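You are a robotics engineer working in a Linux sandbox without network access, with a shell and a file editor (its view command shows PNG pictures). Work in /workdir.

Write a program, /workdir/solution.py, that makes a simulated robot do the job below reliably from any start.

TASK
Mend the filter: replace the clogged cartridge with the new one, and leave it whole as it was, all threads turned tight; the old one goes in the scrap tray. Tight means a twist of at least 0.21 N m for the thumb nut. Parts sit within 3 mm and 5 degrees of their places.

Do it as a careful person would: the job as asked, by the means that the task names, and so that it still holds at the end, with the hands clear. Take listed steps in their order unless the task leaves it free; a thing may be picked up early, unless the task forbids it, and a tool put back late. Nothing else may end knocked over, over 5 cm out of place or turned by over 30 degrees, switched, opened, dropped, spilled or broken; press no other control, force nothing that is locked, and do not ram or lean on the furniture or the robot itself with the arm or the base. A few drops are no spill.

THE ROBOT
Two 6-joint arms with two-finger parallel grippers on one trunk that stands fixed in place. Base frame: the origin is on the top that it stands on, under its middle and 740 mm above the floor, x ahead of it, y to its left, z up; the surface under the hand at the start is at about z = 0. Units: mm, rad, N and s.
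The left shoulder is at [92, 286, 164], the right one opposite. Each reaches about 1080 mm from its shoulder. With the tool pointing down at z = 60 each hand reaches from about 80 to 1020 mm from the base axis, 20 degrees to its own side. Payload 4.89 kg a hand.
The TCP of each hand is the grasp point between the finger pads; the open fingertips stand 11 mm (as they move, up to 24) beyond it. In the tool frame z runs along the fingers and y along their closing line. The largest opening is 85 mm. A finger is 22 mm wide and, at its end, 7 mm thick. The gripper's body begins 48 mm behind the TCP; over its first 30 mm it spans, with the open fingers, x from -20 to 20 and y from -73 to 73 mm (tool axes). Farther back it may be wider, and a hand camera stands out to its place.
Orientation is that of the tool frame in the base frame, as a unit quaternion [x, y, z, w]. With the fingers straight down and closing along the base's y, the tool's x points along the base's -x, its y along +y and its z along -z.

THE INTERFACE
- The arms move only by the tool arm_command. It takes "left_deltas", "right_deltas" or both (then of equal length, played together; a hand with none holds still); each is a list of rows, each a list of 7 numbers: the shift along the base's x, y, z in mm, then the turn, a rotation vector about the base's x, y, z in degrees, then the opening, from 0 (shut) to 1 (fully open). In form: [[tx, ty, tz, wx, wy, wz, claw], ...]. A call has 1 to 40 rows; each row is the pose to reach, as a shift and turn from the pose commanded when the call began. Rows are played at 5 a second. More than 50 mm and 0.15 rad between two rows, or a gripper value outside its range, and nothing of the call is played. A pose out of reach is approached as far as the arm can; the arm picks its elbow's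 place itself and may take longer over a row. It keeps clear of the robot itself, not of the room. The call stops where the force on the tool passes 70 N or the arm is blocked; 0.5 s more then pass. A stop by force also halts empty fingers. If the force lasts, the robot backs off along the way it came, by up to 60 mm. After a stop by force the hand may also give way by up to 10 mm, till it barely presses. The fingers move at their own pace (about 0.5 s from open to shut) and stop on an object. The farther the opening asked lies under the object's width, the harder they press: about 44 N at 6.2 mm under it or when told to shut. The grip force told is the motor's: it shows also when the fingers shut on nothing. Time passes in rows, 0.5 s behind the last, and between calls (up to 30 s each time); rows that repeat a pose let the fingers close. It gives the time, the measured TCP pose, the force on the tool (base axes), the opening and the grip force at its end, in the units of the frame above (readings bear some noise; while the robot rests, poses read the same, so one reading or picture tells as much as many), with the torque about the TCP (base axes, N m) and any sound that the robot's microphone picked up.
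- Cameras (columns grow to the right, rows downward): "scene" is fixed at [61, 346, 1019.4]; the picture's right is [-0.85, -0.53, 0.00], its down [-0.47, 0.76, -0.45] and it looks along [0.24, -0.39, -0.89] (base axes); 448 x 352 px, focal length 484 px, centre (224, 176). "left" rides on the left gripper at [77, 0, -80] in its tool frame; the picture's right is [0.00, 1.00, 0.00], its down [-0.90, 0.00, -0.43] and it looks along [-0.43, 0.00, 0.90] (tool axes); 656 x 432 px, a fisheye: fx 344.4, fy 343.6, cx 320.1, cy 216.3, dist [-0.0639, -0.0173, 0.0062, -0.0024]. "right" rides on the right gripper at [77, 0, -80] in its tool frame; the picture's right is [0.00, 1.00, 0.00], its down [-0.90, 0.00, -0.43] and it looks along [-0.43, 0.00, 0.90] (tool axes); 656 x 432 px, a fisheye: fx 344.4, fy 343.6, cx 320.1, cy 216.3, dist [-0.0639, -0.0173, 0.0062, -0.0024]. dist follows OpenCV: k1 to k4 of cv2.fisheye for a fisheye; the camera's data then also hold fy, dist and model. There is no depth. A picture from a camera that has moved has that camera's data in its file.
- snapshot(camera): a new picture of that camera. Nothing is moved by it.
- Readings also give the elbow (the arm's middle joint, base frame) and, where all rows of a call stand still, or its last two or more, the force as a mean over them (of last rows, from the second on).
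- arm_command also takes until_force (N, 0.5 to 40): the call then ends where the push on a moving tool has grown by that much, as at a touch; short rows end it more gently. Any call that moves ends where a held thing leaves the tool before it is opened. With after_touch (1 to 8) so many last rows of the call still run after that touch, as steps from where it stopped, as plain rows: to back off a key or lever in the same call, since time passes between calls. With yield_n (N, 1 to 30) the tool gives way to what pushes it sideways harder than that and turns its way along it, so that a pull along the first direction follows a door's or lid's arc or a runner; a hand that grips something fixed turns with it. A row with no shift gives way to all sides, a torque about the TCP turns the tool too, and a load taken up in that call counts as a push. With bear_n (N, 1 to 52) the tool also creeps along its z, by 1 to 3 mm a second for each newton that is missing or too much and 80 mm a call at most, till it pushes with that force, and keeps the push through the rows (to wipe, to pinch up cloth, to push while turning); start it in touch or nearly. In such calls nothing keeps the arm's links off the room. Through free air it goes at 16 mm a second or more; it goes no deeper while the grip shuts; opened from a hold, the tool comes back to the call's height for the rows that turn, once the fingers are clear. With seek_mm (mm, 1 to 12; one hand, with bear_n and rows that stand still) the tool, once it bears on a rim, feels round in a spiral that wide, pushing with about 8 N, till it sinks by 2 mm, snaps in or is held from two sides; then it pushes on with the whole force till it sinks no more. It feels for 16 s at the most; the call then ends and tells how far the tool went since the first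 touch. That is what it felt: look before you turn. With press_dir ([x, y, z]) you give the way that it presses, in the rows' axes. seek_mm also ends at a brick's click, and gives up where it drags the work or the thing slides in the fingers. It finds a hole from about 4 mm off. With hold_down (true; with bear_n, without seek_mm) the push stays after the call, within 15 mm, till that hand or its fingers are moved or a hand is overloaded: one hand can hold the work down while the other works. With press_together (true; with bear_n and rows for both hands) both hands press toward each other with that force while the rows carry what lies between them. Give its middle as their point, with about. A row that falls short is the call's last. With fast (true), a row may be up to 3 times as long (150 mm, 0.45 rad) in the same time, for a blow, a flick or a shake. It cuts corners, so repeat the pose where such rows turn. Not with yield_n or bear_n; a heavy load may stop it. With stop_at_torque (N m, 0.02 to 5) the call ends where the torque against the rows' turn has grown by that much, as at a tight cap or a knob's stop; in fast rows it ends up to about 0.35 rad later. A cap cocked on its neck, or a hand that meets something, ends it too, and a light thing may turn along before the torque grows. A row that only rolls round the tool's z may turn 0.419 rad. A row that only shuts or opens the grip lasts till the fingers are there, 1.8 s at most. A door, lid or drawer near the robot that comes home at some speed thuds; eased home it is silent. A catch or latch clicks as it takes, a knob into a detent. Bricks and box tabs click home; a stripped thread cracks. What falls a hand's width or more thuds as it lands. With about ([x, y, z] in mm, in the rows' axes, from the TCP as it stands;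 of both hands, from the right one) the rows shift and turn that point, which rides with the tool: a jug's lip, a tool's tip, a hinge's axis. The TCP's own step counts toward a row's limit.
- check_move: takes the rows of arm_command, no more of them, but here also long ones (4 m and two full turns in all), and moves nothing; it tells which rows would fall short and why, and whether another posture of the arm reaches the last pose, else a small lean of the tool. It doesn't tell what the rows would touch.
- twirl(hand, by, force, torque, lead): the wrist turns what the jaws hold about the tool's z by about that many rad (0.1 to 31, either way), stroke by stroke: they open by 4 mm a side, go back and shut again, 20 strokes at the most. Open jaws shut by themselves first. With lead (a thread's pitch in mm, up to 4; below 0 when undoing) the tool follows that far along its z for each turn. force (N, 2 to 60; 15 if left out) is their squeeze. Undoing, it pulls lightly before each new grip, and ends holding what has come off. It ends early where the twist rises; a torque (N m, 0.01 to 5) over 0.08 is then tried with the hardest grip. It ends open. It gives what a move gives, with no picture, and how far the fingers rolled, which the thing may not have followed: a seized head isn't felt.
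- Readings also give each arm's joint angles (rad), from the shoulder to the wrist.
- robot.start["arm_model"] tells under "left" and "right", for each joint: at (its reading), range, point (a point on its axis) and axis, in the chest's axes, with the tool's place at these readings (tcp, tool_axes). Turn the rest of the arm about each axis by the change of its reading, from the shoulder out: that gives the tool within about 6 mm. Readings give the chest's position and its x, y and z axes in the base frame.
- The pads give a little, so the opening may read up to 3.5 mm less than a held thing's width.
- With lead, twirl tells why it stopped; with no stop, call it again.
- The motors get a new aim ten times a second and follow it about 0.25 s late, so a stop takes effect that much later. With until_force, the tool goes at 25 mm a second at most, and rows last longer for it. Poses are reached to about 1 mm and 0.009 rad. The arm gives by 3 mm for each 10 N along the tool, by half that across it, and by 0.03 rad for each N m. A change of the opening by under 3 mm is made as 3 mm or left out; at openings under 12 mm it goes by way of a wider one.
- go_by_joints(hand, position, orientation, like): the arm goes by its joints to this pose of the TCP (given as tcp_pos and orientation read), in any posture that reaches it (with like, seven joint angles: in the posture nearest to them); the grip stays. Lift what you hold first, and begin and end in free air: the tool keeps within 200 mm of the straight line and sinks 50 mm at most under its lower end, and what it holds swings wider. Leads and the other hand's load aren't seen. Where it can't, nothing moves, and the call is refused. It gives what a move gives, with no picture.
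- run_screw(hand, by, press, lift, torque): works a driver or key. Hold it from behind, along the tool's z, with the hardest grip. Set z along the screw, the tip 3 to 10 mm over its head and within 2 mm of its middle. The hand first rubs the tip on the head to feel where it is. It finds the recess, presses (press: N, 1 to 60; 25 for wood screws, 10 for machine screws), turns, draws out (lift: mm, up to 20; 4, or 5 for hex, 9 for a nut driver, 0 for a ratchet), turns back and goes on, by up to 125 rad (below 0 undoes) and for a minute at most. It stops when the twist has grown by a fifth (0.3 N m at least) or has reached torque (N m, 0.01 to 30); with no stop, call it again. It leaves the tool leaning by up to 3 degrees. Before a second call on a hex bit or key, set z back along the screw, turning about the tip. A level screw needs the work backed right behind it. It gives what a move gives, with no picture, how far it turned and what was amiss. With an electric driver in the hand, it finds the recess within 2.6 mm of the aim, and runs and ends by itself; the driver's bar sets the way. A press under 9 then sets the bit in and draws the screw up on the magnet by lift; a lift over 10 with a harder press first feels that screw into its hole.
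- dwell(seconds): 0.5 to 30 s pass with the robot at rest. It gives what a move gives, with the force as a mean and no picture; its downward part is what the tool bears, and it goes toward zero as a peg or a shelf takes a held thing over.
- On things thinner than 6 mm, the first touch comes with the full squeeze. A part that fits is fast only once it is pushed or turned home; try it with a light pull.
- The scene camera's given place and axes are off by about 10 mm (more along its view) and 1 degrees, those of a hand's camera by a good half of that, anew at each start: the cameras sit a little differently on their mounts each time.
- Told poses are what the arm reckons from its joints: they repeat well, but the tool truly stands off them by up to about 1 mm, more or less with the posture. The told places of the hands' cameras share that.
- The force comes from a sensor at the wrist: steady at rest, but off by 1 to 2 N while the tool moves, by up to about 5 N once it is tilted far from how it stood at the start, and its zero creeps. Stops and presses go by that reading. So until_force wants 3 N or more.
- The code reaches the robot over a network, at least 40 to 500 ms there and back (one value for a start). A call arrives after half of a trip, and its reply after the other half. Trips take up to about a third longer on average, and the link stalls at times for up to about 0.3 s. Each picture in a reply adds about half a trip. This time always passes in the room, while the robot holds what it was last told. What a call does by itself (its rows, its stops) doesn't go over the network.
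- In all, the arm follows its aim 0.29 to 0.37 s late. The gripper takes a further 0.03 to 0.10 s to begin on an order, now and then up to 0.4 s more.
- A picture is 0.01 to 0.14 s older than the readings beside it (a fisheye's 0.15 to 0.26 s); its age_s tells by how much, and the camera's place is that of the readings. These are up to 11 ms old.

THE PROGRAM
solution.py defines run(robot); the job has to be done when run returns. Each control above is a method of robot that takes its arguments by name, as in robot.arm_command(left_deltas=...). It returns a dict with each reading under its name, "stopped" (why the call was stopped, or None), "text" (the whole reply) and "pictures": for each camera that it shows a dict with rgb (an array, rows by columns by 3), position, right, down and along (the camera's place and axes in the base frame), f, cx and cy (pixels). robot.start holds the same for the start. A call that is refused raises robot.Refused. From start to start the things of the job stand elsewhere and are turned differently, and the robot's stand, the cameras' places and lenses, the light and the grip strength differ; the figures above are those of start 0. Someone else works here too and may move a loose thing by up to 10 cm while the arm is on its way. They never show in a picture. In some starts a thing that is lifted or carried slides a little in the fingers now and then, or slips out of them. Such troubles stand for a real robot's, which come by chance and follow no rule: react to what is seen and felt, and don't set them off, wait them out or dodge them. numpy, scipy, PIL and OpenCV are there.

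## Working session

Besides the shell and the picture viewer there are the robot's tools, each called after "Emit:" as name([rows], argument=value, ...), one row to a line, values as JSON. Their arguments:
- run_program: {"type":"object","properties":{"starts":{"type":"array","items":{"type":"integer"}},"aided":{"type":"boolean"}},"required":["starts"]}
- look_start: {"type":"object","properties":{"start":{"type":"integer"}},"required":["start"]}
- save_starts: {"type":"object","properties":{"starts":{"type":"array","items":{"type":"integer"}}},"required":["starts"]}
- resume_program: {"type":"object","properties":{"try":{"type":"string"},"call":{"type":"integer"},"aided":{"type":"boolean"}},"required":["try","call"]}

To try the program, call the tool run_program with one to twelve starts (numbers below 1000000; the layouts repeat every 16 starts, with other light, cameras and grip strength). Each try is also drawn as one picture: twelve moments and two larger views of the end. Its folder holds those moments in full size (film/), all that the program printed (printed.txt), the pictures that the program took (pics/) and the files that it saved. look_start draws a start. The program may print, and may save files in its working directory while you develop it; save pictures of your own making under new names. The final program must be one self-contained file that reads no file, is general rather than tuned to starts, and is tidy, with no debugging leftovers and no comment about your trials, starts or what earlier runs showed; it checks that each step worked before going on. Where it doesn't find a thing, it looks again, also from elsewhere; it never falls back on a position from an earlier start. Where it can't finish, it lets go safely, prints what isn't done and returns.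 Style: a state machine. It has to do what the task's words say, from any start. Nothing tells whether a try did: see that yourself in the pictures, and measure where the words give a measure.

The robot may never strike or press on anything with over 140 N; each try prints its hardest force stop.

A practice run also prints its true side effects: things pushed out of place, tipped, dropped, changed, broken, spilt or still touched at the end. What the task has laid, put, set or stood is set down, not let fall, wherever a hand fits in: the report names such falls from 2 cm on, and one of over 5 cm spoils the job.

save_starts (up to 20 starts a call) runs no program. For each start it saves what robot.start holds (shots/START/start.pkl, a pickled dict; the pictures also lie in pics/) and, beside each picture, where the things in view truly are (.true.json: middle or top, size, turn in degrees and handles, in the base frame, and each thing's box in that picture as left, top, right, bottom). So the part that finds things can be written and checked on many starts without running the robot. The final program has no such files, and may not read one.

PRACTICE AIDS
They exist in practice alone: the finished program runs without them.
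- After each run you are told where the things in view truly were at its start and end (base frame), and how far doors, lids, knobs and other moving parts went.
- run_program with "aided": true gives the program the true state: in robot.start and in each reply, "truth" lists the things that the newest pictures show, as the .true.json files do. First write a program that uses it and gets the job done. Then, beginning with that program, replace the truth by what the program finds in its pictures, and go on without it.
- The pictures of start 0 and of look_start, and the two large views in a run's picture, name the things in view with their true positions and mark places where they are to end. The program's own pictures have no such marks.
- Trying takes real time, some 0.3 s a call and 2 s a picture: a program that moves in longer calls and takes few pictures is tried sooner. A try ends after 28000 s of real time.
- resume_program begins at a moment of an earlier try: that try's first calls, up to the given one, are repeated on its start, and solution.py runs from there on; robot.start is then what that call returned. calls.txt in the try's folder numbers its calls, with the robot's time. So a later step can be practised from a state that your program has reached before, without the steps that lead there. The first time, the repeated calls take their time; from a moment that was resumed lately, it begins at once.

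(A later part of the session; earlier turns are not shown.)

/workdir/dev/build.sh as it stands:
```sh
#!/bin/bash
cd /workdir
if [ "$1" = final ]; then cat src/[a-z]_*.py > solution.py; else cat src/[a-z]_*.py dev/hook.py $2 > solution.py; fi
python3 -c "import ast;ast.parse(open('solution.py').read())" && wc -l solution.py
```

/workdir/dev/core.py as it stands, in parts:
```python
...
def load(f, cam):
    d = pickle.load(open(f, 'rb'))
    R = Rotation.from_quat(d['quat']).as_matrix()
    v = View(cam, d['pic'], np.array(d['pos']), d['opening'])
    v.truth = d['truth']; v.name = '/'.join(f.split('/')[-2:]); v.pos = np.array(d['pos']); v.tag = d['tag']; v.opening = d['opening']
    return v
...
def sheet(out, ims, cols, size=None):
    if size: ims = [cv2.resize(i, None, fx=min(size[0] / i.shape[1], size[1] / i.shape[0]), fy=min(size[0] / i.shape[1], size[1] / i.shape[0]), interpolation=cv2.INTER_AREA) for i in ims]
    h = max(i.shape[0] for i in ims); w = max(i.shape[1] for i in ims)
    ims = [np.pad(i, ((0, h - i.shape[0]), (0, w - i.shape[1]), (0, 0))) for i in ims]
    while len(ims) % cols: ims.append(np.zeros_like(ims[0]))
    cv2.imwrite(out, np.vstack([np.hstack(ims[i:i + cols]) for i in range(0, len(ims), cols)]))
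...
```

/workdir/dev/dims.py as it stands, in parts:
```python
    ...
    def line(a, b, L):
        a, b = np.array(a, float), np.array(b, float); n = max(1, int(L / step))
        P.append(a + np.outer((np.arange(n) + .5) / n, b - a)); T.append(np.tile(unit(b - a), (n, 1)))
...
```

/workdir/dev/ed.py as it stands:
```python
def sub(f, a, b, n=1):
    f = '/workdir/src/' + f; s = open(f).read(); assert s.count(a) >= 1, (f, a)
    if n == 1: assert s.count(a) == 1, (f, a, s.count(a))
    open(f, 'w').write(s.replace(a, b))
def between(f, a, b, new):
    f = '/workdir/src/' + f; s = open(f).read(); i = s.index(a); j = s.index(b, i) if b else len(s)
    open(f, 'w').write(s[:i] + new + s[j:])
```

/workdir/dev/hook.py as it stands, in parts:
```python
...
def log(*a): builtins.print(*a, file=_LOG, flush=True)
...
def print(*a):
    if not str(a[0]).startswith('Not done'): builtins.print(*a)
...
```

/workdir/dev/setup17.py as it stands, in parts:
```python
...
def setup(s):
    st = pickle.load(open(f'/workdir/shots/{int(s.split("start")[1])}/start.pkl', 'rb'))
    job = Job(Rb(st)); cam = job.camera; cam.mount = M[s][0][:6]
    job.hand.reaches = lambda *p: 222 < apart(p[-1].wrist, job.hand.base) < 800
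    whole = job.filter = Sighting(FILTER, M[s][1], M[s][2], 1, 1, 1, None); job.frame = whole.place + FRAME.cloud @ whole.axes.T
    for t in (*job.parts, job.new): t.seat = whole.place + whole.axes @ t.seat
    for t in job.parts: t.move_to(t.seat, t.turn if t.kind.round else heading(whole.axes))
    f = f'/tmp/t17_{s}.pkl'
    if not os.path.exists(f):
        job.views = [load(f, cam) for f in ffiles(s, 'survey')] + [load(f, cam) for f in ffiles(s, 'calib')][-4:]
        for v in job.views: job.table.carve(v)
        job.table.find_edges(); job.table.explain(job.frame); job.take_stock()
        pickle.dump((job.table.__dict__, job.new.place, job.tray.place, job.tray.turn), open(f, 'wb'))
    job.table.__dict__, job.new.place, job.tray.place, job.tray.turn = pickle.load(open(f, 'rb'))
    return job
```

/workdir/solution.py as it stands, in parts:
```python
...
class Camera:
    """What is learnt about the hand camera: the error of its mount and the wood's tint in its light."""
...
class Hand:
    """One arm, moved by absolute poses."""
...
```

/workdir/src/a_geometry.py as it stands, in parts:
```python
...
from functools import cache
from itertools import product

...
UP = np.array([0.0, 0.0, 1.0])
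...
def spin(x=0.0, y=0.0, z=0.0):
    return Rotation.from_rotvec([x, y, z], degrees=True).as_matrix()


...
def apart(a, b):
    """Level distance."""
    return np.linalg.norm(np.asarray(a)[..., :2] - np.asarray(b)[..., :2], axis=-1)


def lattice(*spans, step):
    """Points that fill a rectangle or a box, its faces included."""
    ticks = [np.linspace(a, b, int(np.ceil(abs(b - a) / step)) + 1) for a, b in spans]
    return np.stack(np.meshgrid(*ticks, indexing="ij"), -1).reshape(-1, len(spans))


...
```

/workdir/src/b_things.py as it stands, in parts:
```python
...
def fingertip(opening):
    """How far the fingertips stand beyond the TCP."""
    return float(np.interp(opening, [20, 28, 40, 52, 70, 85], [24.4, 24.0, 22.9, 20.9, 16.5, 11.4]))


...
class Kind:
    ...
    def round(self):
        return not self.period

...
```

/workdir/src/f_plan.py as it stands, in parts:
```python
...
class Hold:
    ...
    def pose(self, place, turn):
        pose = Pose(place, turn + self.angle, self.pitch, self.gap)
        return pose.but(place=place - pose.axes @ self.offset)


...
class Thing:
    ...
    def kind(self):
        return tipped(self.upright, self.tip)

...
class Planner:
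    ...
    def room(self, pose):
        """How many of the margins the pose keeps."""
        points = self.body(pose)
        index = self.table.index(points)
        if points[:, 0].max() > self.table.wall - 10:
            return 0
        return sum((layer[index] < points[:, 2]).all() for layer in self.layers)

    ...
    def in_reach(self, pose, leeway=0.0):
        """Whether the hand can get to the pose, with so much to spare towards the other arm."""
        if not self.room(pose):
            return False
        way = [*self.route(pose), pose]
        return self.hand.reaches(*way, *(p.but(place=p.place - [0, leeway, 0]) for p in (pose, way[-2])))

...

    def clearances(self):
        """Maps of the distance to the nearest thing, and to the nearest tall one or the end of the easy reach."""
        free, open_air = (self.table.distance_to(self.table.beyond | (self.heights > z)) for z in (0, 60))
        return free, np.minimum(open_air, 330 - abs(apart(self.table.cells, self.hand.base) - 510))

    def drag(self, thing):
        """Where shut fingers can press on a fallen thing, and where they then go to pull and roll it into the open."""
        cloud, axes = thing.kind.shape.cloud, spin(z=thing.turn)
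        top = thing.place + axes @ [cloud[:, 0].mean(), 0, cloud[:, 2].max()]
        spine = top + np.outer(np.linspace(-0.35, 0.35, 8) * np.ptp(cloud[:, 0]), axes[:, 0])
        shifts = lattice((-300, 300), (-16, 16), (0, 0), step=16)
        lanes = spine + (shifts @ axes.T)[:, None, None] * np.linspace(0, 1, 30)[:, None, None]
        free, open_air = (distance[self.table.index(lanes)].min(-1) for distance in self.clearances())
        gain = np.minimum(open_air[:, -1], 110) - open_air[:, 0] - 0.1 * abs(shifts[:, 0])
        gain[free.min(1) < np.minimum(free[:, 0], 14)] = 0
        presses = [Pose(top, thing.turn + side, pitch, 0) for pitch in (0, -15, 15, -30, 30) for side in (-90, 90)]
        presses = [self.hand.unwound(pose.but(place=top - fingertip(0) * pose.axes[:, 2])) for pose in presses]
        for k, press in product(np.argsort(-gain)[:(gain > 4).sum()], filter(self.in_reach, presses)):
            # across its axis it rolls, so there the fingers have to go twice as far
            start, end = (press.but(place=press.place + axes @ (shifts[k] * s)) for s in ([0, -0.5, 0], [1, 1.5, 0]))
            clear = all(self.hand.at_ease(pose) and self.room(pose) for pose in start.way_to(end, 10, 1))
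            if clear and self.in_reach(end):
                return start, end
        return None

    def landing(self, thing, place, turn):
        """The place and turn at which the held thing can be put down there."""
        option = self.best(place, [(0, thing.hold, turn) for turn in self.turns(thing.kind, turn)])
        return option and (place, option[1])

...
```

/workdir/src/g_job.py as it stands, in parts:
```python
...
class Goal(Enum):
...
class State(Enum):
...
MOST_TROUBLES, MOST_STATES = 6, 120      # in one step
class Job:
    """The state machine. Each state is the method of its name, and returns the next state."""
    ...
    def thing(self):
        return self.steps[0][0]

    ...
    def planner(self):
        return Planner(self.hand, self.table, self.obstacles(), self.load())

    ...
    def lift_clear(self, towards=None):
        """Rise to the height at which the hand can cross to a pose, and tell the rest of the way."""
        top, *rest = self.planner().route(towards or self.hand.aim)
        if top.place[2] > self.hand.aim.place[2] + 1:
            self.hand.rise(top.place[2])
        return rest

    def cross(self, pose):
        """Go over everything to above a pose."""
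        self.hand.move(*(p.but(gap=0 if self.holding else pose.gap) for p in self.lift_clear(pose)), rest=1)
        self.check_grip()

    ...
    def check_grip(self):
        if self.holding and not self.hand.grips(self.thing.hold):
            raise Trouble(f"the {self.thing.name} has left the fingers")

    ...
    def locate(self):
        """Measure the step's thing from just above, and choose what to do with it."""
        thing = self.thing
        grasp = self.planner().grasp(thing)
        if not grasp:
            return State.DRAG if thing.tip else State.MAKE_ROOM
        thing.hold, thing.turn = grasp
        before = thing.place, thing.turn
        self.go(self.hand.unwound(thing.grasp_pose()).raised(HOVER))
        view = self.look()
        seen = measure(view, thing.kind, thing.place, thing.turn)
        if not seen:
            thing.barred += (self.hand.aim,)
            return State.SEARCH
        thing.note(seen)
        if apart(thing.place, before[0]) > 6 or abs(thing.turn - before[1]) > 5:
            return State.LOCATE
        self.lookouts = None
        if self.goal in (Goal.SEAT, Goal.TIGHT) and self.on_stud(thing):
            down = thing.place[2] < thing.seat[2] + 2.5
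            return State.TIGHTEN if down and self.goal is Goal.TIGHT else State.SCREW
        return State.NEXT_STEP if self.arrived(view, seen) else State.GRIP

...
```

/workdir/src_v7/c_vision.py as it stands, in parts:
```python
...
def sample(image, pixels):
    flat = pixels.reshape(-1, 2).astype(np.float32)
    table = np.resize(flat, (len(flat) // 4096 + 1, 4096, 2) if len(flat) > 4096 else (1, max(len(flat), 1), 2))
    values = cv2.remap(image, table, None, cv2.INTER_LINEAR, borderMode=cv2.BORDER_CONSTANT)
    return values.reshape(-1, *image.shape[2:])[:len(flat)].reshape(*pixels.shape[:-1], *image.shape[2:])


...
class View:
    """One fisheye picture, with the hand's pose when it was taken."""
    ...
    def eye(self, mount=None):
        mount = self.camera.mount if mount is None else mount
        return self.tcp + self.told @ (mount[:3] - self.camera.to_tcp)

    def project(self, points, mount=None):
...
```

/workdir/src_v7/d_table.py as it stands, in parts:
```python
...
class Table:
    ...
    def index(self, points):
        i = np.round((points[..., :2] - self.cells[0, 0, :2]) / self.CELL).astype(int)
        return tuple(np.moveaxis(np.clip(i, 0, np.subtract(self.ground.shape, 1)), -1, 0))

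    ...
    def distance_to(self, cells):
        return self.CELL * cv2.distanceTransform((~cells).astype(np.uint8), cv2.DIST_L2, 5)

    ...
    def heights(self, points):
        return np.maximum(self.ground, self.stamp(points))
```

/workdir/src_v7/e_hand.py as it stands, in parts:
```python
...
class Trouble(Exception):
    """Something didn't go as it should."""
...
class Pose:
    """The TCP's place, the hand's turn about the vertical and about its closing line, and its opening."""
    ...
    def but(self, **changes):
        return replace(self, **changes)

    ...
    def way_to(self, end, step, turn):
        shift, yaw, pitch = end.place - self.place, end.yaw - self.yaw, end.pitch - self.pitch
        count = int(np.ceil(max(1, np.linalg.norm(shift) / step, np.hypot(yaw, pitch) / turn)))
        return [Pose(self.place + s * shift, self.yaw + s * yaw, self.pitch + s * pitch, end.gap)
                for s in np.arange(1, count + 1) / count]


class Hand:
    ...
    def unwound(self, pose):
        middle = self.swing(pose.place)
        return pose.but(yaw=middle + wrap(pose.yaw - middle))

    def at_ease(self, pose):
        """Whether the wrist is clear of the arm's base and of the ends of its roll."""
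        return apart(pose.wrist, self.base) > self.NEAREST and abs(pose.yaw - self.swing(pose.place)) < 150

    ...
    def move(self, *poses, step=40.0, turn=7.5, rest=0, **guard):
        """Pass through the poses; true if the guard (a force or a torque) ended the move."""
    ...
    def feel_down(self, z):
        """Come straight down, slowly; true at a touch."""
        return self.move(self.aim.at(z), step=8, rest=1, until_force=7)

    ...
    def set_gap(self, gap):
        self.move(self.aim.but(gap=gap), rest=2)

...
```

View /workdir/pics/v.png

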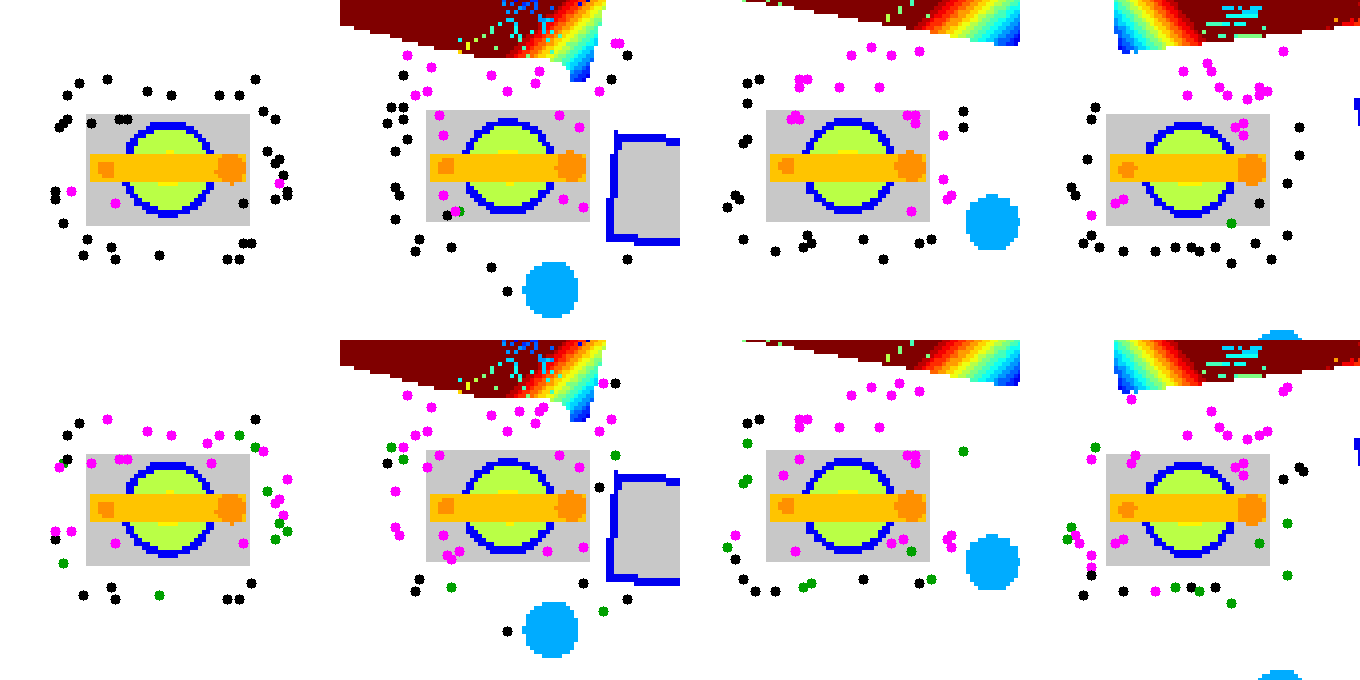

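```bash
cd /workdir; cp -r src src_v8; cd dev; cat > /tmp/e.py <<'E'
from ed import *
between('f_plan.py', "    def drag(self, thing):", "    def landing(self", '''    def drag(self, thing):
        """Where shut fingers can press on a low thing, and where they then go to pull or roll it into the open."""
        cloud, axes, rolls = thing.kind.shape.cloud, spin(z=thing.turn), 0 < thing.tip < 180
        top = thing.place + axes @ [cloud[:, 0].mean(), 0, cloud[:, 2].max()]
        spine = top + np.outer(np.linspace(-0.35, 0.35, 8) * np.ptp(cloud[:, 0]), axes[:, 0])
        shifts = lattice(*([(-304, 304), (-16, 16)] if rolls else [(-80, 80)] * 2), (0, 0), step=16)
        lanes = spine + (shifts @ axes.T)[:, None, None] * np.linspace(0, 1, 30)[:, None, None]
        free, open_air = (distance[self.table.index(lanes)].min(-1) for distance in self.clearances(floor=7))
        gain = np.minimum(open_air[:, -1], 110) - open_air[:, 0] - 0.1 * np.linalg.norm(shifts, axis=1)
        gain[free.min(1) < np.minimum(free[:, 0], 14)] = 0
        presses = [Pose(top, thing.turn + side + sign * skew, pitch, 0) for skew in (0, 30, 60, 90)
                   for pitch in (0, -15, 15, -30, 30, -45) for side in (-90, 90) for sign in (-1, 1)[:1 + (0 < skew < 90)]]
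        presses = [self.hand.unwound(pose.but(place=top - fingertip(0) * pose.axes[:, 2])) for pose in presses]
        presses = islice((pose for pose in presses if self.hand.at_ease(pose) and self.in_reach(pose)), 12)
        for k, press in product(np.argsort(-gain)[:(gain > 4).sum()], presses):
            # where it rolls, the fingers have to go twice as far
            start, end = (press.but(place=press.place + axes @ (shifts[k] * share))
                          for share in ([0, -0.5 * rolls, 0], [1, 1 + 0.5 * rolls, 0]))
            clear = all(self.hand.at_ease(pose) and self.room(pose) for pose in start.way_to(end, 10, 1))
            if clear and self.in_reach(end):
                return start, end
        return None

''')
sub('f_plan.py', """    def clearances(self):""", """    def clearances(self, floor=0):""")
sub('f_plan.py', "for z in (0, 60))", "for z in (floor, 60))")
sub('a_geometry.py', "from itertools import product", "from itertools import islice, product")
E
PYTHONPATH=. python3 /tmp/e.py; cat > /tmp/mc.sh <<'E'
python3 t31.py 'left thumb nut' 0; cp ../pics/v.png /tmp/a.png; python3 t31.py 'left thumb nut' 90; cp ../pics/v.png /tmp/b.png; python3 -c "
import cv2,numpy as np; cv2.imwrite('/workdir/pics/v.png',np.vstack([cv2.imread('/tmp/a.png'),cv2.imread('/tmp/b.png')]))"
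E
sed -i 's/job.frame = whole.place + FRAME.cloud @ whole.axes.T/job.nozzles = whole.place + NOZZLES @ whole.axes.T; job.frame = np.vstack([whole.place + FRAME.cloud @ whole.axes.T, job.nozzles])/' setup17.py; time bash /tmp/mc.sh
```

```text
[('by bad', 24), ('by drag', 8), ('by grasp', 102), ('maxtime', 0), ('on bad', 17), ('on drag', 5), ('on grasp', 4)]
[('by bad', 30), ('by drag', 57), ('by grasp', 42), ('maxtime', 1), ('on bad', 17), ('on drag', 14)]
real	0m32.719s
user	0m32.529s
sys	0m0.158s
```

View /workdir/pics/v.png

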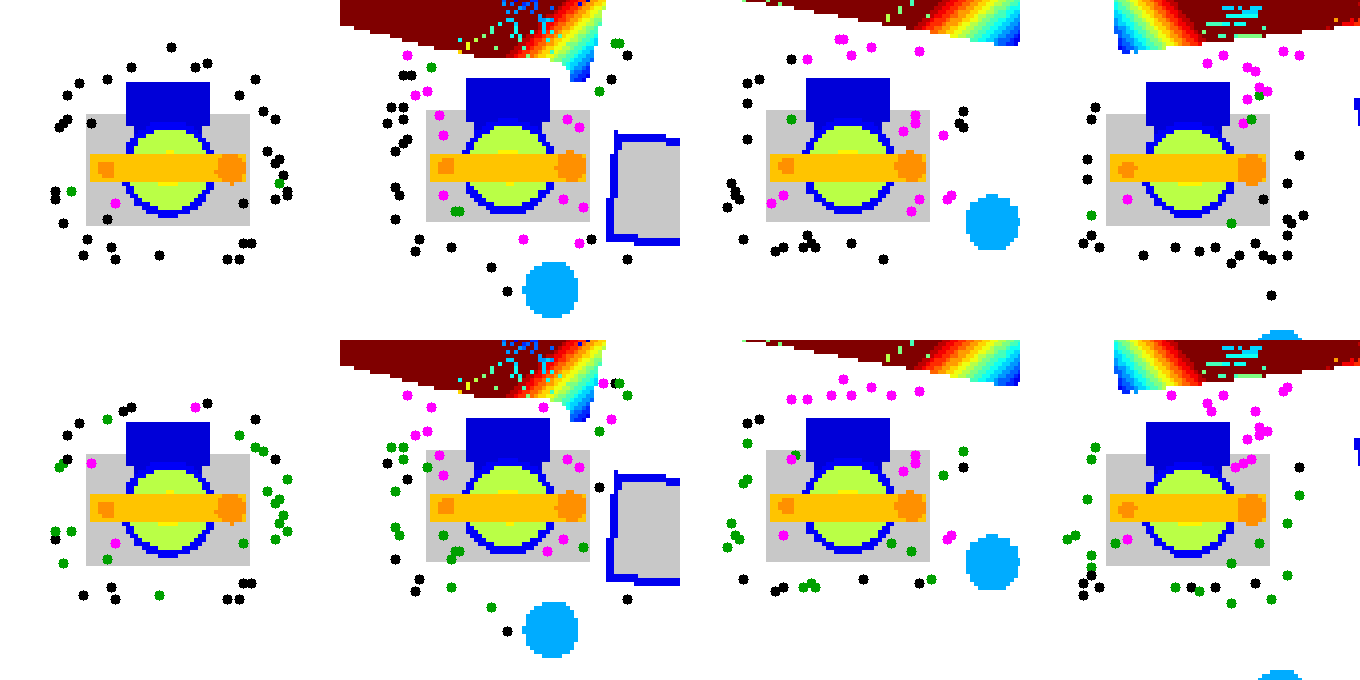

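```bash
cd /workdir/dev; cat > /tmp/e.py <<'E'
from ed import *
between('f_plan.py', "    def drag(self, thing):", "    def landing(self", '''    def presses(self, top, turn):
        """Poses in reach that set the lowest edge of the shut fingertips on a point, the squarest first."""
        for skew, pitch, side in product((0, 30, -30, 60, -60, 90), (0, -15, 15, -30, 30, -45), (-90, 90)):
            pose = Pose(top, turn + side + skew, pitch, 0)
            edge = pose.axes @ [9 * np.sign(pitch), 0, fingertip(0)]
            pose = self.hand.unwound(pose.but(place=top - edge))
            if self.hand.at_ease(pose) and self.in_reach(pose):
                yield pose

    def drag(self, thing):
        """Where shut fingers can press on a low thing, and where they then go to pull or roll it into the open."""
        cloud, axes, rolls = thing.kind.shape.cloud, spin(z=thing.turn), 0 < thing.tip < 180
        top = thing.place + axes @ [cloud[:, 0].mean(), 0, cloud[:, 2].max()]
        spine = top + np.outer(np.linspace(-0.35, 0.35, 8) * np.ptp(cloud[:, 0]), axes[:, 0])
        shifts = lattice(*([(-304, 304), (-16, 16)] if rolls else [(-80, 80)] * 2), (0, 0), step=16)
        lanes = spine + (shifts @ axes.T)[:, None, None] * np.linspace(0, 1, 30)[:, None, None]
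        floor = min(self.heights[self.table.index(top)], 6)        # it may lie on the filter's foot
        free, open_air = (distance[self.table.index(lanes)].min(-1) for distance in self.clearances(floor))
        gain = np.minimum(open_air[:, -1], 110) - open_air[:, 0] - 0.1 * np.linalg.norm(shifts, axis=1)
        gain[free.min(1) < np.minimum(free[:, 0], 14)] = 0
        for k, press in product(np.argsort(-gain)[:(gain > 4).sum()], islice(self.presses(top, thing.turn), 12)):
            start, end = (press.but(place=press.place + axes @ (shifts[k] * share))
                          for share in ([0, -0.5 * rolls, 0], [1, 1 + 0.5 * rolls, 0]))     # rolling takes twice the way
            clear = all(self.hand.at_ease(pose) and self.room(pose) for pose in start.way_to(end, 10, 1))
            if clear and self.in_reach(end):
                return start, end
        return None

''')
sub('g_job.py', "            return State.DRAG if thing.tip else State.MAKE_ROOM", """            flat = thing.kind.round and thing.cloud()[:, 2].max() < 25
            return State.DRAG if thing.tip or flat else State.MAKE_ROOM""")
E
PYTHONPATH=. python3 /tmp/e.py; python3 - <<'E'
from core import *
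for p in (-30,30):
    P=Pose(UP,40,p); print(p, (P.axes@[9*np.sign(p),0,0])[2])
E
bash /tmp/mc.sh; python3 t21.py
```

```text
-30 -4.499999999999999
30 -4.499999999999999
[('by bad', 25), ('by drag', 7), ('by grasp', 102), ('maxtime', 0), ('on bad', 19), ('on drag', 3), ('on grasp', 4)]
[('by bad', 31), ('by drag', 56), ('by grasp', 42), ('maxtime', 0), ('on bad', 25), ('on drag', 6)]
Counter({'grasp': 175, 'drag': 24, 0: 17, 'off': 9, 1: 5, 'maxtime': 3, 'bad': 2, 2: 2})
```

```bash
cd /workdir/dev; cat > inject5.py <<'E'

# ======================================================================== DEV: nuts only; let them go, tilted, next to the filter's foot
_rng = np.random.default_rng()
_INJ = {'n': 4}
_carry = Job.carry
def _carry2(self):
    t, hand = self.thing, self.hand
    if _INJ['n'] and self.holding and not t.tip and not self.regrip and abs(t.hold.pitch) < 21:
        _INJ['n'] -= 1
        self.lift_clear(); self.check_grip()
        P = self.planner(); low = self.table.distance_to(P.heights > 1)
        for _ in range(3000):
            p = self.filter.place * [1, 1, 0] + [_rng.uniform(-110, 40), _rng.uniform(-130, 130), 0]
            if not 16 < low[self.table.index(p)] < 26 or apart(p, self.filter.place) > 125: continue
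            pose = Pose(p, _rng.uniform(-180, 180), -70)
            pose = hand.unwound(pose.but(place=p + 30 * UP - pose.axes @ (t.hold.offset - [0, 0, 6]), gap=40))
            if hand.at_ease(pose) and P.room(pose) > 1 and P.in_reach(pose):
                log('   INJECT', t.name, pose)
                self.cross(pose); hand.feel_down(pose.place[2]); hand.set_gap(40); hand.move(hand.aim, rest=3)
                builtins.print('INJECT', t.name, p.round())
                self.states = 0; self.troubles.clear()
                raise Trouble('injected: left the fingers')
        log('   INJECT failed')
    return _carry(self)
Job.carry = _carry2
_right = Job.right
def _right2(self, thing):
    tip = thing.tip; r = _right(self, thing); builtins.print('   right', thing.name, tip, '->', thing.tip if r else None); return r
Job.right = _right2
_init = Job.__init__
def _init2(self, robot):
    _init(self, robot); n = self.parts[0]
    self.steps = [(n, Goal.TABLE), (n, Goal.SEAT), (n, Goal.TIGHT)]
Job.__init__ = _init2
MOST_STATES = 50; MOST_TROUBLES = 2
E
cd ..; dev/build.sh dev dev/inject5.py
```

```text
1626 solution.py
```

Emit:
run_program(starts=[145,149,153,156], aided=true)

```text
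start 145: the program ran to its end; ended at 879 s after 369 calls; force stops 2, the hardest at 70 N; side effects: none; picture: runs/038_start145/film.png
truly, at the start (base frame, mm): new cartridge middle [266.0, -130.0, 40.0], turned -146.0 degrees; blue filter bell middle [310.0, 95.0, 98.0], turned -90.0 degrees; yellow yoke middle [310.0, 95.0, 179.0], turned -90.0 degrees; thumb nut middle [310.0, 157.0, 191.0], turned -90.0 degrees; thumb nut middle [310.0, 33.0, 191.0], turned -90.0 degrees; scrap tray top [394.0, -230.0, 4.0], turned -83.0 degrees; scrap tray middle [394.0, -230.0, 15.0], turned -83.0 degrees; filter leaflet middle [634.0, 76.0, 133.0], turned -89.0 degrees; green bottle middle [335.0, -370.0, 64.0], turned -87.0 degrees
truly, at the end (base frame, mm): new cartridge middle [266.0, -130.0, 40.0], turned -146.0 degrees; blue filter bell middle [310.0, 95.0, 98.0], turned -90.0 degrees; yellow yoke middle [310.0, 95.0, 179.0], turned -90.0 degrees; thumb nut middle [310.0, 157.0, 191.0], turned 84.0 degrees; thumb nut middle [310.0, 33.0, 191.0], turned -90.0 degrees; scrap tray top [394.0, -230.0, 4.0], turned -83.0 degrees; red bottle middle [330.0, -460.0, 64.0], turned -84.0 degrees; green bottle middle [335.0, -370.0, 64.0], turned -87.0 degrees; blue bottle middle [235.0, -460.0, 64.0], turned -94.0 degrees; yellow bottle middle [240.0, -370.0, 64.0], turned -99.0 degrees; bottle leaflet middle [579.0, -705.0, 133.0], turned -90.0 degrees; filter leaflet middle [634.0, 75.0, 133.0], turned -89.0 degrees
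INJECT left thumb nut [349. 196.   0.]
   right left thumb nut 90 -> 0
INJECT left thumb nut [260. 200.   0.]
.. left thumb nut drag -> SEARCH
INJECT left thumb nut [258. 199.   0.]
.. left thumb nut drag -> SEARCH
INJECT left thumb nut [244. 194.   0.]
.. left thumb nut put_down -> CARRY
.. left thumb nut grip -> LOCATE
.. left thumb nut put_down -> CARRY
   right left thumb nut 180.0 -> 90
   right left thumb nut 90 -> 0
The filter is mended.

start 149: the program ran to its end; ended at 365 s after 140 calls; force stops 0; side effects: none; picture: runs/038_start149/film.png
truly, at the start (base frame, mm): new cartridge middle [187.0, 52.0, 40.0], turned -84.0 degrees; blue filter bell middle [310.0, 95.0, 98.0], turned -90.0 degrees; yellow yoke middle [310.0, 95.0, 179.0], turned -90.0 degrees; thumb nut middle [310.0, 157.0, 191.0], turned -90.0 degrees; thumb nut middle [310.0, 33.0, 191.0], turned -90.0 degrees; scrap tray top [286.0, -71.0, 4.0], turned -95.0 degrees; filter leaflet middle [538.0, 201.0, 133.0], turned -104.0 degrees; scrap tray middle [286.0, -71.0, 15.0], turned -95.0 degrees; green bottle middle [335.0, -370.0, 64.0], turned -87.0 degrees
truly, at the end (base frame, mm): new cartridge middle [187.0, 52.0, 40.0], turned -84.0 degrees; blue filter bell middle [310.0, 95.0, 98.0], turned -90.0 degrees; yellow yoke middle [310.0, 95.0, 179.0], turned -90.0 degrees; thumb nut middle [238.0, 166.0, 14.0], turned -22.0 degrees; thumb nut middle [310.0, 33.0, 191.0], turned -90.0 degrees; scrap tray top [286.0, -71.0, 4.0], turned -95.0 degrees; filter leaflet middle [538.0, 201.0, 133.0], turned -104.0 degrees; scrap tray middle [286.0, -71.0, 15.0], turned -95.0 degrees; red bottle middle [330.0, -460.0, 64.0], turned -84.0 degrees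; green bottle middle [335.0, -370.0, 64.0], turned -87.0 degrees; blue bottle middle [235.0, -460.0, 64.0], turned -94.0 degrees; yellow bottle middle [240.0, -370.0, 64.0], turned -99.0 degrees; bottle leaflet middle [579.0, -705.0, 133.0], turned -90.0 degrees
INJECT left thumb nut [304. 202.   0.]
   right left thumb nut 90 -> 0
INJECT left thumb nut [236. 161.   0.]
T left thumb nut SEAT drag the hand met something on its way to the left thum [246. 164. 101.]
T left thumb nut SEAT drag the hand met something on its way to the left thum [247. 163. 101.]
Stopped: the hand met something on its way to the left thumb nut.

start 153: the program ran to its end; ended at 485 s after 208 calls; force stops 0; side effects: none; picture: runs/038_start153/film.png
truly, at the start (base frame, mm): new cartridge middle [296.0, -117.0, 40.0], turned -44.0 degrees; blue filter bell middle [310.0, 95.0, 98.0], turned -90.0 degrees; yellow yoke middle [310.0, 95.0, 179.0], turned -90.0 degrees; thumb nut middle [310.0, 157.0, 191.0], turned -90.0 degrees; thumb nut middle [310.0, 33.0, 191.0], turned -90.0 degrees; scrap tray top [440.0, -222.0, 4.0], turned -92.0 degrees; filter leaflet middle [548.0, 156.0, 133.0], turned -93.0 degrees; scrap tray middle [440.0, -222.0, 15.0], turned -92.0 degrees; green bottle middle [335.0, -370.0, 64.0], turned -87.0 degrees
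truly, at the end (base frame, mm): new cartridge middle [296.0, -117.0, 40.0], turned -44.0 degrees; blue filter bell middle [310.0, 95.0, 98.0], turned -90.0 degrees; yellow yoke middle [310.0, 95.0, 179.0], turned -90.0 degrees; thumb nut middle [290.0, 204.0, 14.0], turned -24.0 degrees; thumb nut middle [310.0, 33.0, 191.0], turned -90.0 degrees; scrap tray top [440.0, -222.0, 4.0], turned -92.0 degrees; filter leaflet middle [548.0, 156.0, 133.0], turned -93.0 degrees; red bottle middle [330.0, -460.0, 64.0], turned -84.0 degrees; green bottle middle [335.0, -370.0, 64.0], turned -87.0 degrees; blue bottle middle [235.0, -460.0, 64.0], turned -94.0 degrees; yellow bottle middle [240.0, -370.0, 64.0], turned -99.0 degrees; bottle leaflet middle [579.0, -705.0, 133.0], turned -90.0 degrees
INJECT left thumb nut [260. 196.   0.]
   right left thumb nut 90 -> 0
.. left thumb nut grip -> LOCATE
INJECT left thumb nut [269. 196.   0.]
INJECT left thumb nut [344. 201.   0.]
.. left thumb nut drag -> SEARCH
INJECT left thumb nut [287. 199.   0.]
T left thumb nut SEAT drag the hand met something on its way to the left thum [296. 200.  91.]
T left thumb nut SEAT drag the hand met something on its way to the left thum [294. 201.  91.]
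Stopped: the hand met something on its way to the left thumb nut.

start 156: the program ran to its end; ended at 502 s after 197 calls; force stops 0; side effects: none; picture: runs/038_start156/film.png
truly, at the start (base frame, mm): new cartridge middle [122.0, 5.0, 40.0], turned -131.0 degrees; blue filter bell middle [310.0, 95.0, 98.0], turned -90.0 degrees; yellow yoke middle [310.0, 95.0, 179.0], turned -90.0 degrees; thumb nut middle [310.0, 157.0, 191.0], turned -90.0 degrees; thumb nut middle [310.0, 33.0, 191.0], turned -90.0 degrees; scrap tray top [330.0, -140.0, 4.0], turned -165.0 degrees; filter leaflet middle [548.0, -34.0, 133.0], turned -83.0 degrees
truly, at the end (base frame, mm): new cartridge middle [122.0, 5.0, 40.0], turned -131.0 degrees; blue filter bell middle [310.0, 95.0, 98.0], turned -90.0 degrees; yellow yoke middle [310.0, 95.0, 179.0], turned -90.0 degrees; thumb nut middle [335.0, 200.0, 14.0], turned 150.0 degrees; thumb nut middle [310.0, 33.0, 191.0], turned -90.0 degrees; scrap tray top [330.0, -141.0, 4.0], turned -165.0 degrees; filter leaflet middle [548.0, -34.0, 133.0], turned -83.0 degrees; red bottle middle [330.0, -460.0, 64.0], turned -84.0 degrees; green bottle middle [335.0, -370.0, 64.0], turned -87.0 degrees; scrap tray middle [330.0, -141.0, 15.0], turned -165.0 degrees; blue bottle middle [235.0, -460.0, 64.0], turned -94.0 degrees; yellow bottle middle [240.0, -370.0, 64.0], turned -99.0 degrees; bottle leaflet middle [579.0, -705.0, 133.0], turned -90.0 degrees
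INJECT left thumb nut [337. 201.   0.]
   right left thumb nut 90 -> 0
INJECT left thumb nut [234.   7.   0.]
INJECT left thumb nut [253. 199.   0.]
   right left thumb nut 90 -> 0
INJECT left thumb nut [332. 195.   0.]
T left thumb nut SEAT drag the hand met something on its way to the left thum [340. 195.  91.]
T left thumb nut SEAT drag the hand met something on its way to the left thum [333. 198.  91.]
Stopped: the hand met something on its way to the left thumb nut.
```

```bash
cd /workdir; grep -nE "force|Force|DRAG" runs/038_start145/log.txt | cut -c1-330 | grep -v "^.*call .*Mz.*TRUE.*z18" | head -12; echo; for s in 149 153 156; do grep -A4 -E "^DRAG" runs/038_start$s/log.txt | cut -c1-300 | tail -12; done
```

```text
66:   call 76 t 207.0 tcp [543.4, 400.7, 23.1] open 28.1 F [3.2, -1.2, -4.0] Mz -0.51 stopped in row 30 (left hand): the force on the tool changed by as much as was asked; the commanded pose now lies on the row's line, as far along as the tool got TRUE [536.0, 388.0] z0.0 tilt 0 yaw 151.0
84:DRAG left thumb nut/SEAT t=282.1 call=107 aim=[266.4 201.6 300. ] yaw=-17 pitch=0 place=[266.7 202.1   0. ] tip=90 turn=-121
87:   call 117 t 297.9 tcp [260.1, 204.2, 52.0] open 0.0 F [0.5, 0.0, 0.4] Mz -0.07 stopped in row 3 (left hand): the force on the tool changed by as much as was asked; the commanded pose now lies on the row's line, as far along as the tool got TRUE [266.0, 201.0] z-4.0 tilt 90 yaw -33.0
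88:   call 118 t 301.4 tcp [330.6, 270.7, 25.8] open 0.0 F [0.2, -0.1, 0.0] Mz -0.04 stops so far: 1, the hardest at 70 N | stopped in row 15 (left hand): the force on the tool passed its limit at 70 N (the readings are from after the stop); the commanded pose is now the measured one TRUE [279.0, 215.0] z0.0 tilt 180 yaw -61.0
102:DRAG left thumb nut/SEAT t=364.5 call=145 aim=[264.1 201.3 300. ] yaw=-18 pitch=0 place=[264.3 201.5   0. ] tip=90 turn=-124
106:   call 154 t 380.3 tcp [264.4, 199.8, 52.6] open 0.0 F [0.6, -0.2, 0.5] Mz -0.06 stops so far: 1, the hardest at 70 N | stopped in row 3 (left hand): the force on the tool changed by as much as was asked; the commanded pose now lies on the row's line, as far along as the tool got TRUE [266.0, 198.0] z-4.0 tilt 90 yaw 138.0
107:   call 155 t 383.9 tcp [320.8, 283.8, 25.7] open 0.0 F [-0.6, 0.9, 2.0] Mz -0.04 stops so far: 2, the hardest at 70 N | stopped in row 14 (left hand): the force on the tool passed its limit at 70 N (the readings are from after the stop); the commanded pose is now the measured one TRUE [281.0, 214.0] z0.0 tilt 0 yaw 157.0
141:   call 206 t 493.2 tcp [545.0, 388.0, 25.6] open 27.7 F [-0.1, -0.1, 1.2] Mz 0.01 stops so far: 2, the hardest at 70 N | stopped in row 28 (left hand): the force on the tool changed by as much as was asked; the commanded pose now lies on the row's line, as far along as the tool got TRUE [545.0, 387.0] z0.0 tilt 180 yaw -145
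174:   call 251 t 588.8 tcp [540.1, 392.4, 25.4] open 28.1 F [0.8, 0.3, 0.7] Mz 0.01 stops so far: 2, the hardest at 70 N | stopped in row 28 (left hand): the force on the tool changed by as much as was asked; the commanded pose now lies on the row's line, as far along as the tool got TRUE [540.0, 391.0] z0.0 tilt 180 yaw -179.0
188:   call 270 t 638.3 tcp [550.9, 411.0, 23.0] open 27.7 F [3.4, -1.9, -5.1] Mz -0.57 stops so far: 2, the hardest at 70 N | stopped in row 30 (left hand): the force on the tool changed by as much as was asked; the commanded pose now lies on the row's line, as far along as the tool got TRUE [540.0, 391.0] z-5.0 tilt 90 yaw -30
208:   call 298 t 706.7 tcp [145.6, 85.0, 25.5] open 28.1 F [0.6, 0.5, 2.3] Mz 0.15 stops so far: 2, the hardest at 70 N | stopped in row 30 (left hand): the force on the tool changed by as much as was asked; the commanded pose now lies on the row's line, as far along as the tool got TRUE [148.0, 96.0] z0.0 tilt 3 yaw 103.0
221:   call 315 t 737.4 tcp [310.5, 158.1, 216.6] open 28.1 F [0.4, -0.2, 0.6] Mz 0.02 stops so far: 2, the hardest at 70 N | stopped in row 5 (left hand): the force on the tool changed by as much as was asked; the commanded pose now lies on the row's line, as far along as the tool got TRUE [310.0, 157.0] z190.0 tilt 0 yaw 103.0

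DRAG left thumb nut/SEAT t=325.6 call=116 aim=[238.7 167.  300. ] yaw=-147 pitch=0 place=[238.3 166.9   0. ] tip=90 turn=-112
   call 124 t 341.0 tcp [245.6, 164.1, 101.1] open 0.0 F [0.4, -1.0, 1.7] Mz 0.0 stopped in row 19 (left hand): the force on the tool changed by as much as was asked; the commanded pose now lies on the row's line, as far along as the tool got TRUE [238.0, 166.0] z-3.0 tilt 90 yaw -22.0
   TROUBLE the hand met something on its way to the left thumb nut
RECOVER left thumb nut/SEAT t=341.0 call=124 aim=[245.7 164.  101.1] yaw=-22 pitch=0 place=[238.3 166.9   0. ] tip=90 turn=-112
SEARCH left thumb nut/SEAT t=343.8 call=125 aim=[245.7 164.  238.9] yaw=-22 pitch=0 place=[238.3 166.9   0. ] tip=90 turn=-112
--
DRAG left thumb nut/SEAT t=350.1 call=131 aim=[238.8 166.1 300. ] yaw=-29 pitch=0 place=[238.9 166.1   0. ] tip=90 turn=-111
   call 139 t 362.0 tcp [246.7, 162.7, 100.9] open 0.0 F [1.3, -1.3, 0.8] Mz 0.01 stopped in row 19 (left hand): the force on the tool changed by as much as was asked; the commanded pose now lies on the row's line, as far along as the tool got TRUE [238.0, 166.0] z-3.0 tilt 90 yaw -22.0
   TROUBLE the hand met something on its way to the left thumb nut
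GIVE_UP left thumb nut/SEAT t=362.0 call=139 aim=[246.4 163.2 100.9] yaw=-21 pitch=0 place=[238.9 166.1   0. ] tip=90 turn=-111
END t 364.7 calls 140 cpu 25
--
DRAG left thumb nut/SEAT t=451.7 call=186 aim=[292.7 202.5 300. ] yaw=-15 pitch=0 place=[293.1 202.3   0. ] tip=90 turn=-114
   check: left hand would fall short: row 8, 9 (row 8: the arm would meet the robot's body; short by 12.0 mm and 0.0 rad; another posture of the arm reaches the last pose
   call 193 t 463.3 tcp [295.6, 200.0, 91.4] open 0.0 F [-1.0, 0.0, 1.7] Mz 0.03 stopped in row 20 (left hand): the force on the tool changed by as much as was asked; the commanded pose now lies on the row's line, as far along as the tool got TRUE [290.0, 204.0] z-3.0 tilt 90 yaw -24.0
   TROUBLE the hand met something on its way to the left thumb nut
RECOVER left thumb nut/SEAT t=463.3 call=193 aim=[294.5 200.4  91.4] yaw=-54 pitch=15 place=[293.1 202.3   0. ] tip=90 turn=-114
--
DRAG left thumb nut/SEAT t=470.8 call=200 aim=[292.1 203.5 300. ] yaw=-18 pitch=0 place=[290.9 203.2   0. ] tip=90 turn=-114
   check: left hand would fall short: row 8, 9 (row 8: the arm would meet the robot's body; short by 16.0 mm and 0.0 rad; another posture of the arm reaches the last pose
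   call 207 t 482.3 tcp [293.5, 200.9, 91.1] open 0.0 F [-1.5, 1.0, -0.3] Mz 0.03 stopped in row 20 (left hand): the force on the tool changed by as much as was asked; the commanded pose now lies on the row's line, as far along as the tool got TRUE [290.0, 204.0] z-3.0 tilt 90 yaw -24.0
   TROUBLE the hand met something on its way to the left thumb nut
GIVE_UP left thumb nut/SEAT t=482.3 call=207 aim=[292.3 201.2  91.1] yaw=-54 pitch=15 place=[290.9 203.2   0. ] tip=90 turn=-114
DRAG left thumb nut/SEAT t=453.5 call=165 aim=[332.1 200.9 300. ] yaw=-14 pitch=0 place=[334.7 200.    0. ] tip=90 turn=-118
   call 177 t 470.7 tcp [339.6, 194.7, 91.1] open 0.0 F [0.5, 0.8, 1.1] Mz -0.03 stopped in row 20 (left hand): the force on the tool changed by as much as was asked; the commanded pose now lies on the row's line, as far along as the tool got TRUE [335.0, 200.0] z-3.0 tilt 90 yaw 150.0
   TROUBLE the hand met something on its way to the left thumb nut
RECOVER left thumb nut/SEAT t=470.7 call=177 aim=[339.7 195.   91.1] yaw=-148 pitch=15 place=[334.7 200.    0. ] tip=90 turn=-118
SEARCH left thumb nut/SEAT t=473.4 call=178 aim=[339.7 195.  240.2] yaw=-148 pitch=15 place=[334.7 200.    0. ] tip=90 turn=-118
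--
DRAG left thumb nut/SEAT t=481.8 call=184 aim=[328.1 203.5 300. ] yaw=-17 pitch=0 place=[335.3 199.6   0. ] tip=90 turn=-119
   call 196 t 498.9 tcp [333.4, 198.3, 91.1] open 0.0 F [1.0, 1.2, 1.2] Mz -0.01 stopped in row 20 (left hand): the force on the tool changed by as much as was asked; the commanded pose now lies on the row's line, as far along as the tool got TRUE [335.0, 200.0] z-3.0 tilt 90 yaw 150.0
   TROUBLE the hand met something on its way to the left thumb nut
GIVE_UP left thumb nut/SEAT t=498.9 call=196 aim=[333.3 198.4  91.1] yaw=-149 pitch=15 place=[335.3 199.6   0. ] tip=90 turn=-119
END t 501.6 calls 197 cpu 25
```

```bash
cd /workdir; ls runs/038_start153 runs/038_start153/film; python3 -c "
import cv2,glob
for f in sorted(glob.glob('runs/038_start153/film/*'))[-3:]: print(f, cv2.imread(f).shape if f.endswith('png') or f.endswith('jpg') else '')"
```

```text
runs/038_start153:
calls.txt
film
film.png
gauge.pkl
log.txt
meta.pkl
pics
printed.txt
solution.py

runs/038_start153/film:
00_0s.png
01_25s.png
02_59s.png
03_85s.png
04_101s.png
05_131s.png
06_160s.png
07_218s.png
08_262s.png
09_333s.png
10_396s.png
11_485s.png
runs/038_start153/film/09_333s.png (400, 640, 3)
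runs/038_start153/film/10_396s.png (400, 640, 3)
runs/038_start153/film/11_485s.png (400, 640, 3)
```

View /workdir/runs/038_start153/film.png

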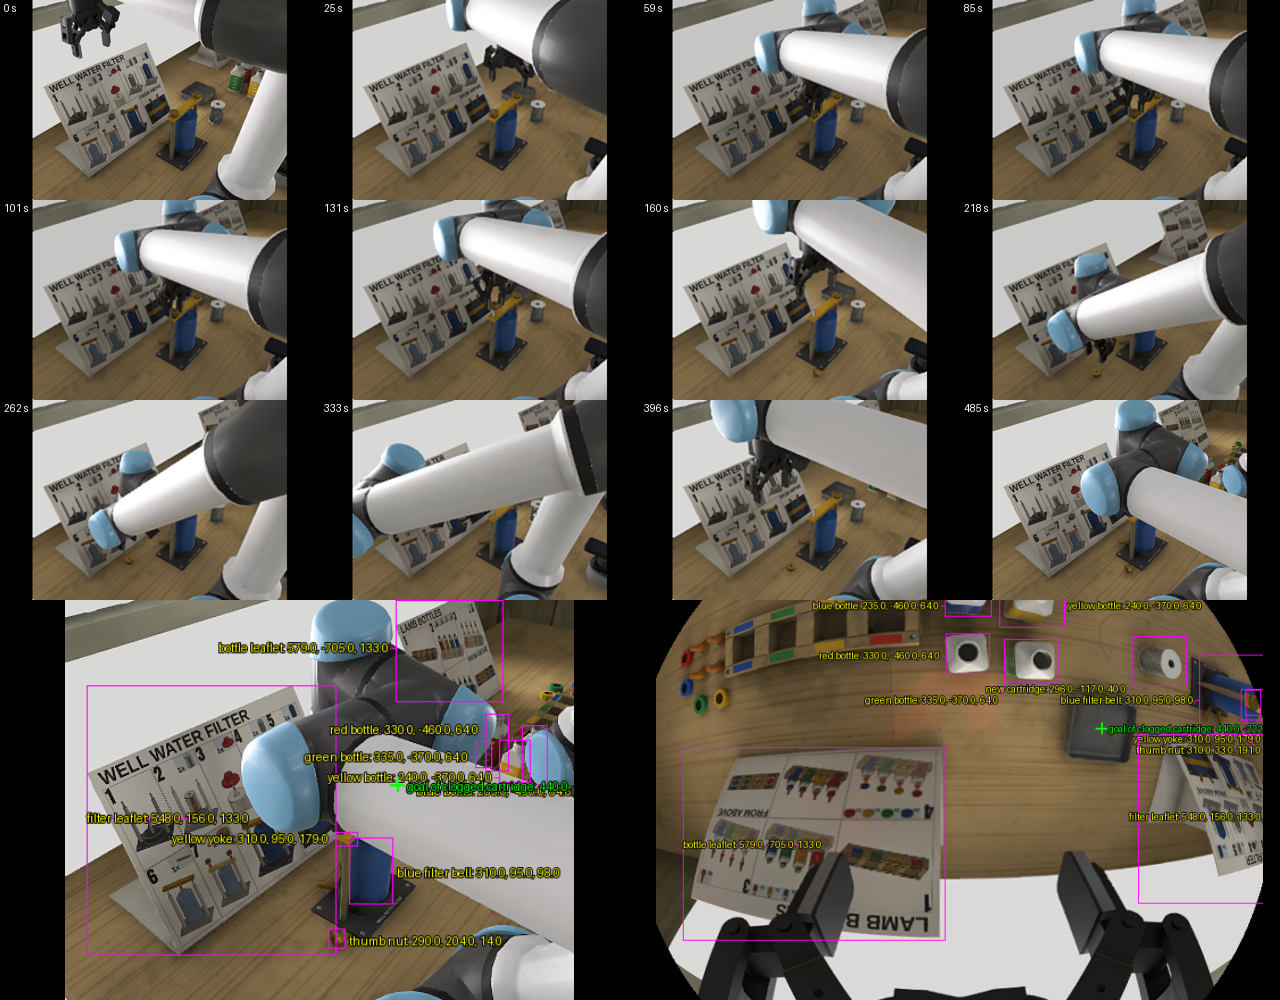

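```bash
cd /workdir; cat > dev/e12.py <<'E'

import pickle
def run(robot):
    L, R = Hand(robot, 'left'), Hand(robot, 'right'); cam = Camera(robot.start['pictures']['left'], L.tcp, L.axes); out = []
    R.move(Pose(np.array([430., -150, 330]), 0, 0, 0))
    L.move(Pose(np.array([430., 250, 400]), -90, 0)); L.move(Pose(np.array([430., 40, 440]), -90, 65), rest=2)
    for yaw, gap in ((0, 0), (90, 0), (90, 85), (45, 0)):
        R.move(R.aim.but(yaw=yaw, gap=gap), rest=4)
        out.append((robot.snapshot(camera='left')['pictures']['left'], L.tcp, R.tcp, R.axes, gap))
    pickle.dump((cam.__dict__, out), open('hand.pkl', 'wb'))
E
cat src/[a-z]_*.py dev/e12.py > solution.py
```

```text
(no output)
```

Emit:
run_program(starts=[1], aided=true)

```text
start 1: the program ran to its end; ended at 21 s after 11 calls; force stops 0; side effects: none; picture: runs/039_start1/film.png
truly, at the start (base frame, mm): new cartridge middle [266.0, -130.0, 40.0], turned -146.0 degrees; blue filter bell middle [310.0, 95.0, 98.0], turned -90.0 degrees; yellow yoke middle [310.0, 95.0, 179.0], turned -90.0 degrees; thumb nut middle [310.0, 157.0, 191.0], turned -90.0 degrees; thumb nut middle [310.0, 33.0, 191.0], turned -90.0 degrees; scrap tray top [394.0, -230.0, 4.0], turned -83.0 degrees; filter leaflet middle [634.0, 76.0, 133.0], turned -89.0 degrees; scrap tray middle [394.0, -230.0, 15.0], turned -83.0 degrees; green bottle middle [335.0, -370.0, 64.0], turned -87.0 degrees
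truly, at the end (base frame, mm): new cartridge middle [266.0, -130.0, 40.0], turned -146.0 degrees; blue filter bell middle [310.0, 95.0, 98.0], turned -90.0 degrees; yellow yoke middle [310.0, 95.0, 179.0], turned -90.0 degrees; thumb nut middle [310.0, 157.0, 191.0], turned -90.0 degrees; thumb nut middle [310.0, 33.0, 191.0], turned -90.0 degrees; scrap tray top [394.0, -230.0, 4.0], turned -83.0 degrees; scrap tray middle [394.0, -230.0, 15.0], turned -83.0 degrees; green bottle middle [335.0, -370.0, 64.0], turned -87.0 degrees; filter leaflet middle [634.0, 76.0, 133.0], turned -89.0 degrees; yellow bottle middle [240.0, -370.0, 64.0], turned -99.0 degrees; red bottle middle [330.0, -460.0, 64.0], turned -84.0 degrees
```

```bash
cd /workdir/dev; cat > t32.py <<'E'
from core import *
c, out = pickle.load(open('/workdir/runs/039_start1/hand.pkl','rb')); cam = Camera.__new__(Camera); cam.__dict__ = c; ims=[]
for (pic, tcp, rt, ra, gap) in out:
    v = View(cam, pic, tcp, 85); S=2
    X, Z = np.meshgrid(np.arange(-120,120,1/S), np.arange(260,-40,-1/S))
    P = rt + np.stack([-X,0*X,Z],-1)
    im = sample(np.ascontiguousarray(pic['rgb'][:,:,::-1]), v.project(P)); im=(255*(im/255.)**.55).astype(np.uint8)
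    for x in range(-100,101,20): cv2.line(im,((x+120)*S,0),((x+120)*S,12),(0,0,255),1); cv2.putText(im,str(x),((x+120)*S-10,24),0,.33,(0,0,255),1)
    for z in range(-20,260,20): cv2.line(im,(0,(260-z)*S),(12,(260-z)*S),(0,0,255),1); cv2.putText(im,str(z),(14,(260-z)*S+4),0,.35,(0,0,255),1)
    for x in (-43,43): cv2.line(im,((x+120)*S,60*S),((x+120)*S,182*S),(0,255,0),1)
    ims.append(im); print(v.eye()-rt)
sheet('/workdir/pics/v.png', ims[:3], 3)
E
python3 t32.py
```

```text
[  1.08388874 295.56286806  74.88320586]
[  0.98217502 295.562868    75.08319669]
[  0.98042925 295.56287636  75.18321276]
[  0.98042925 295.66287636  75.28321276]
```

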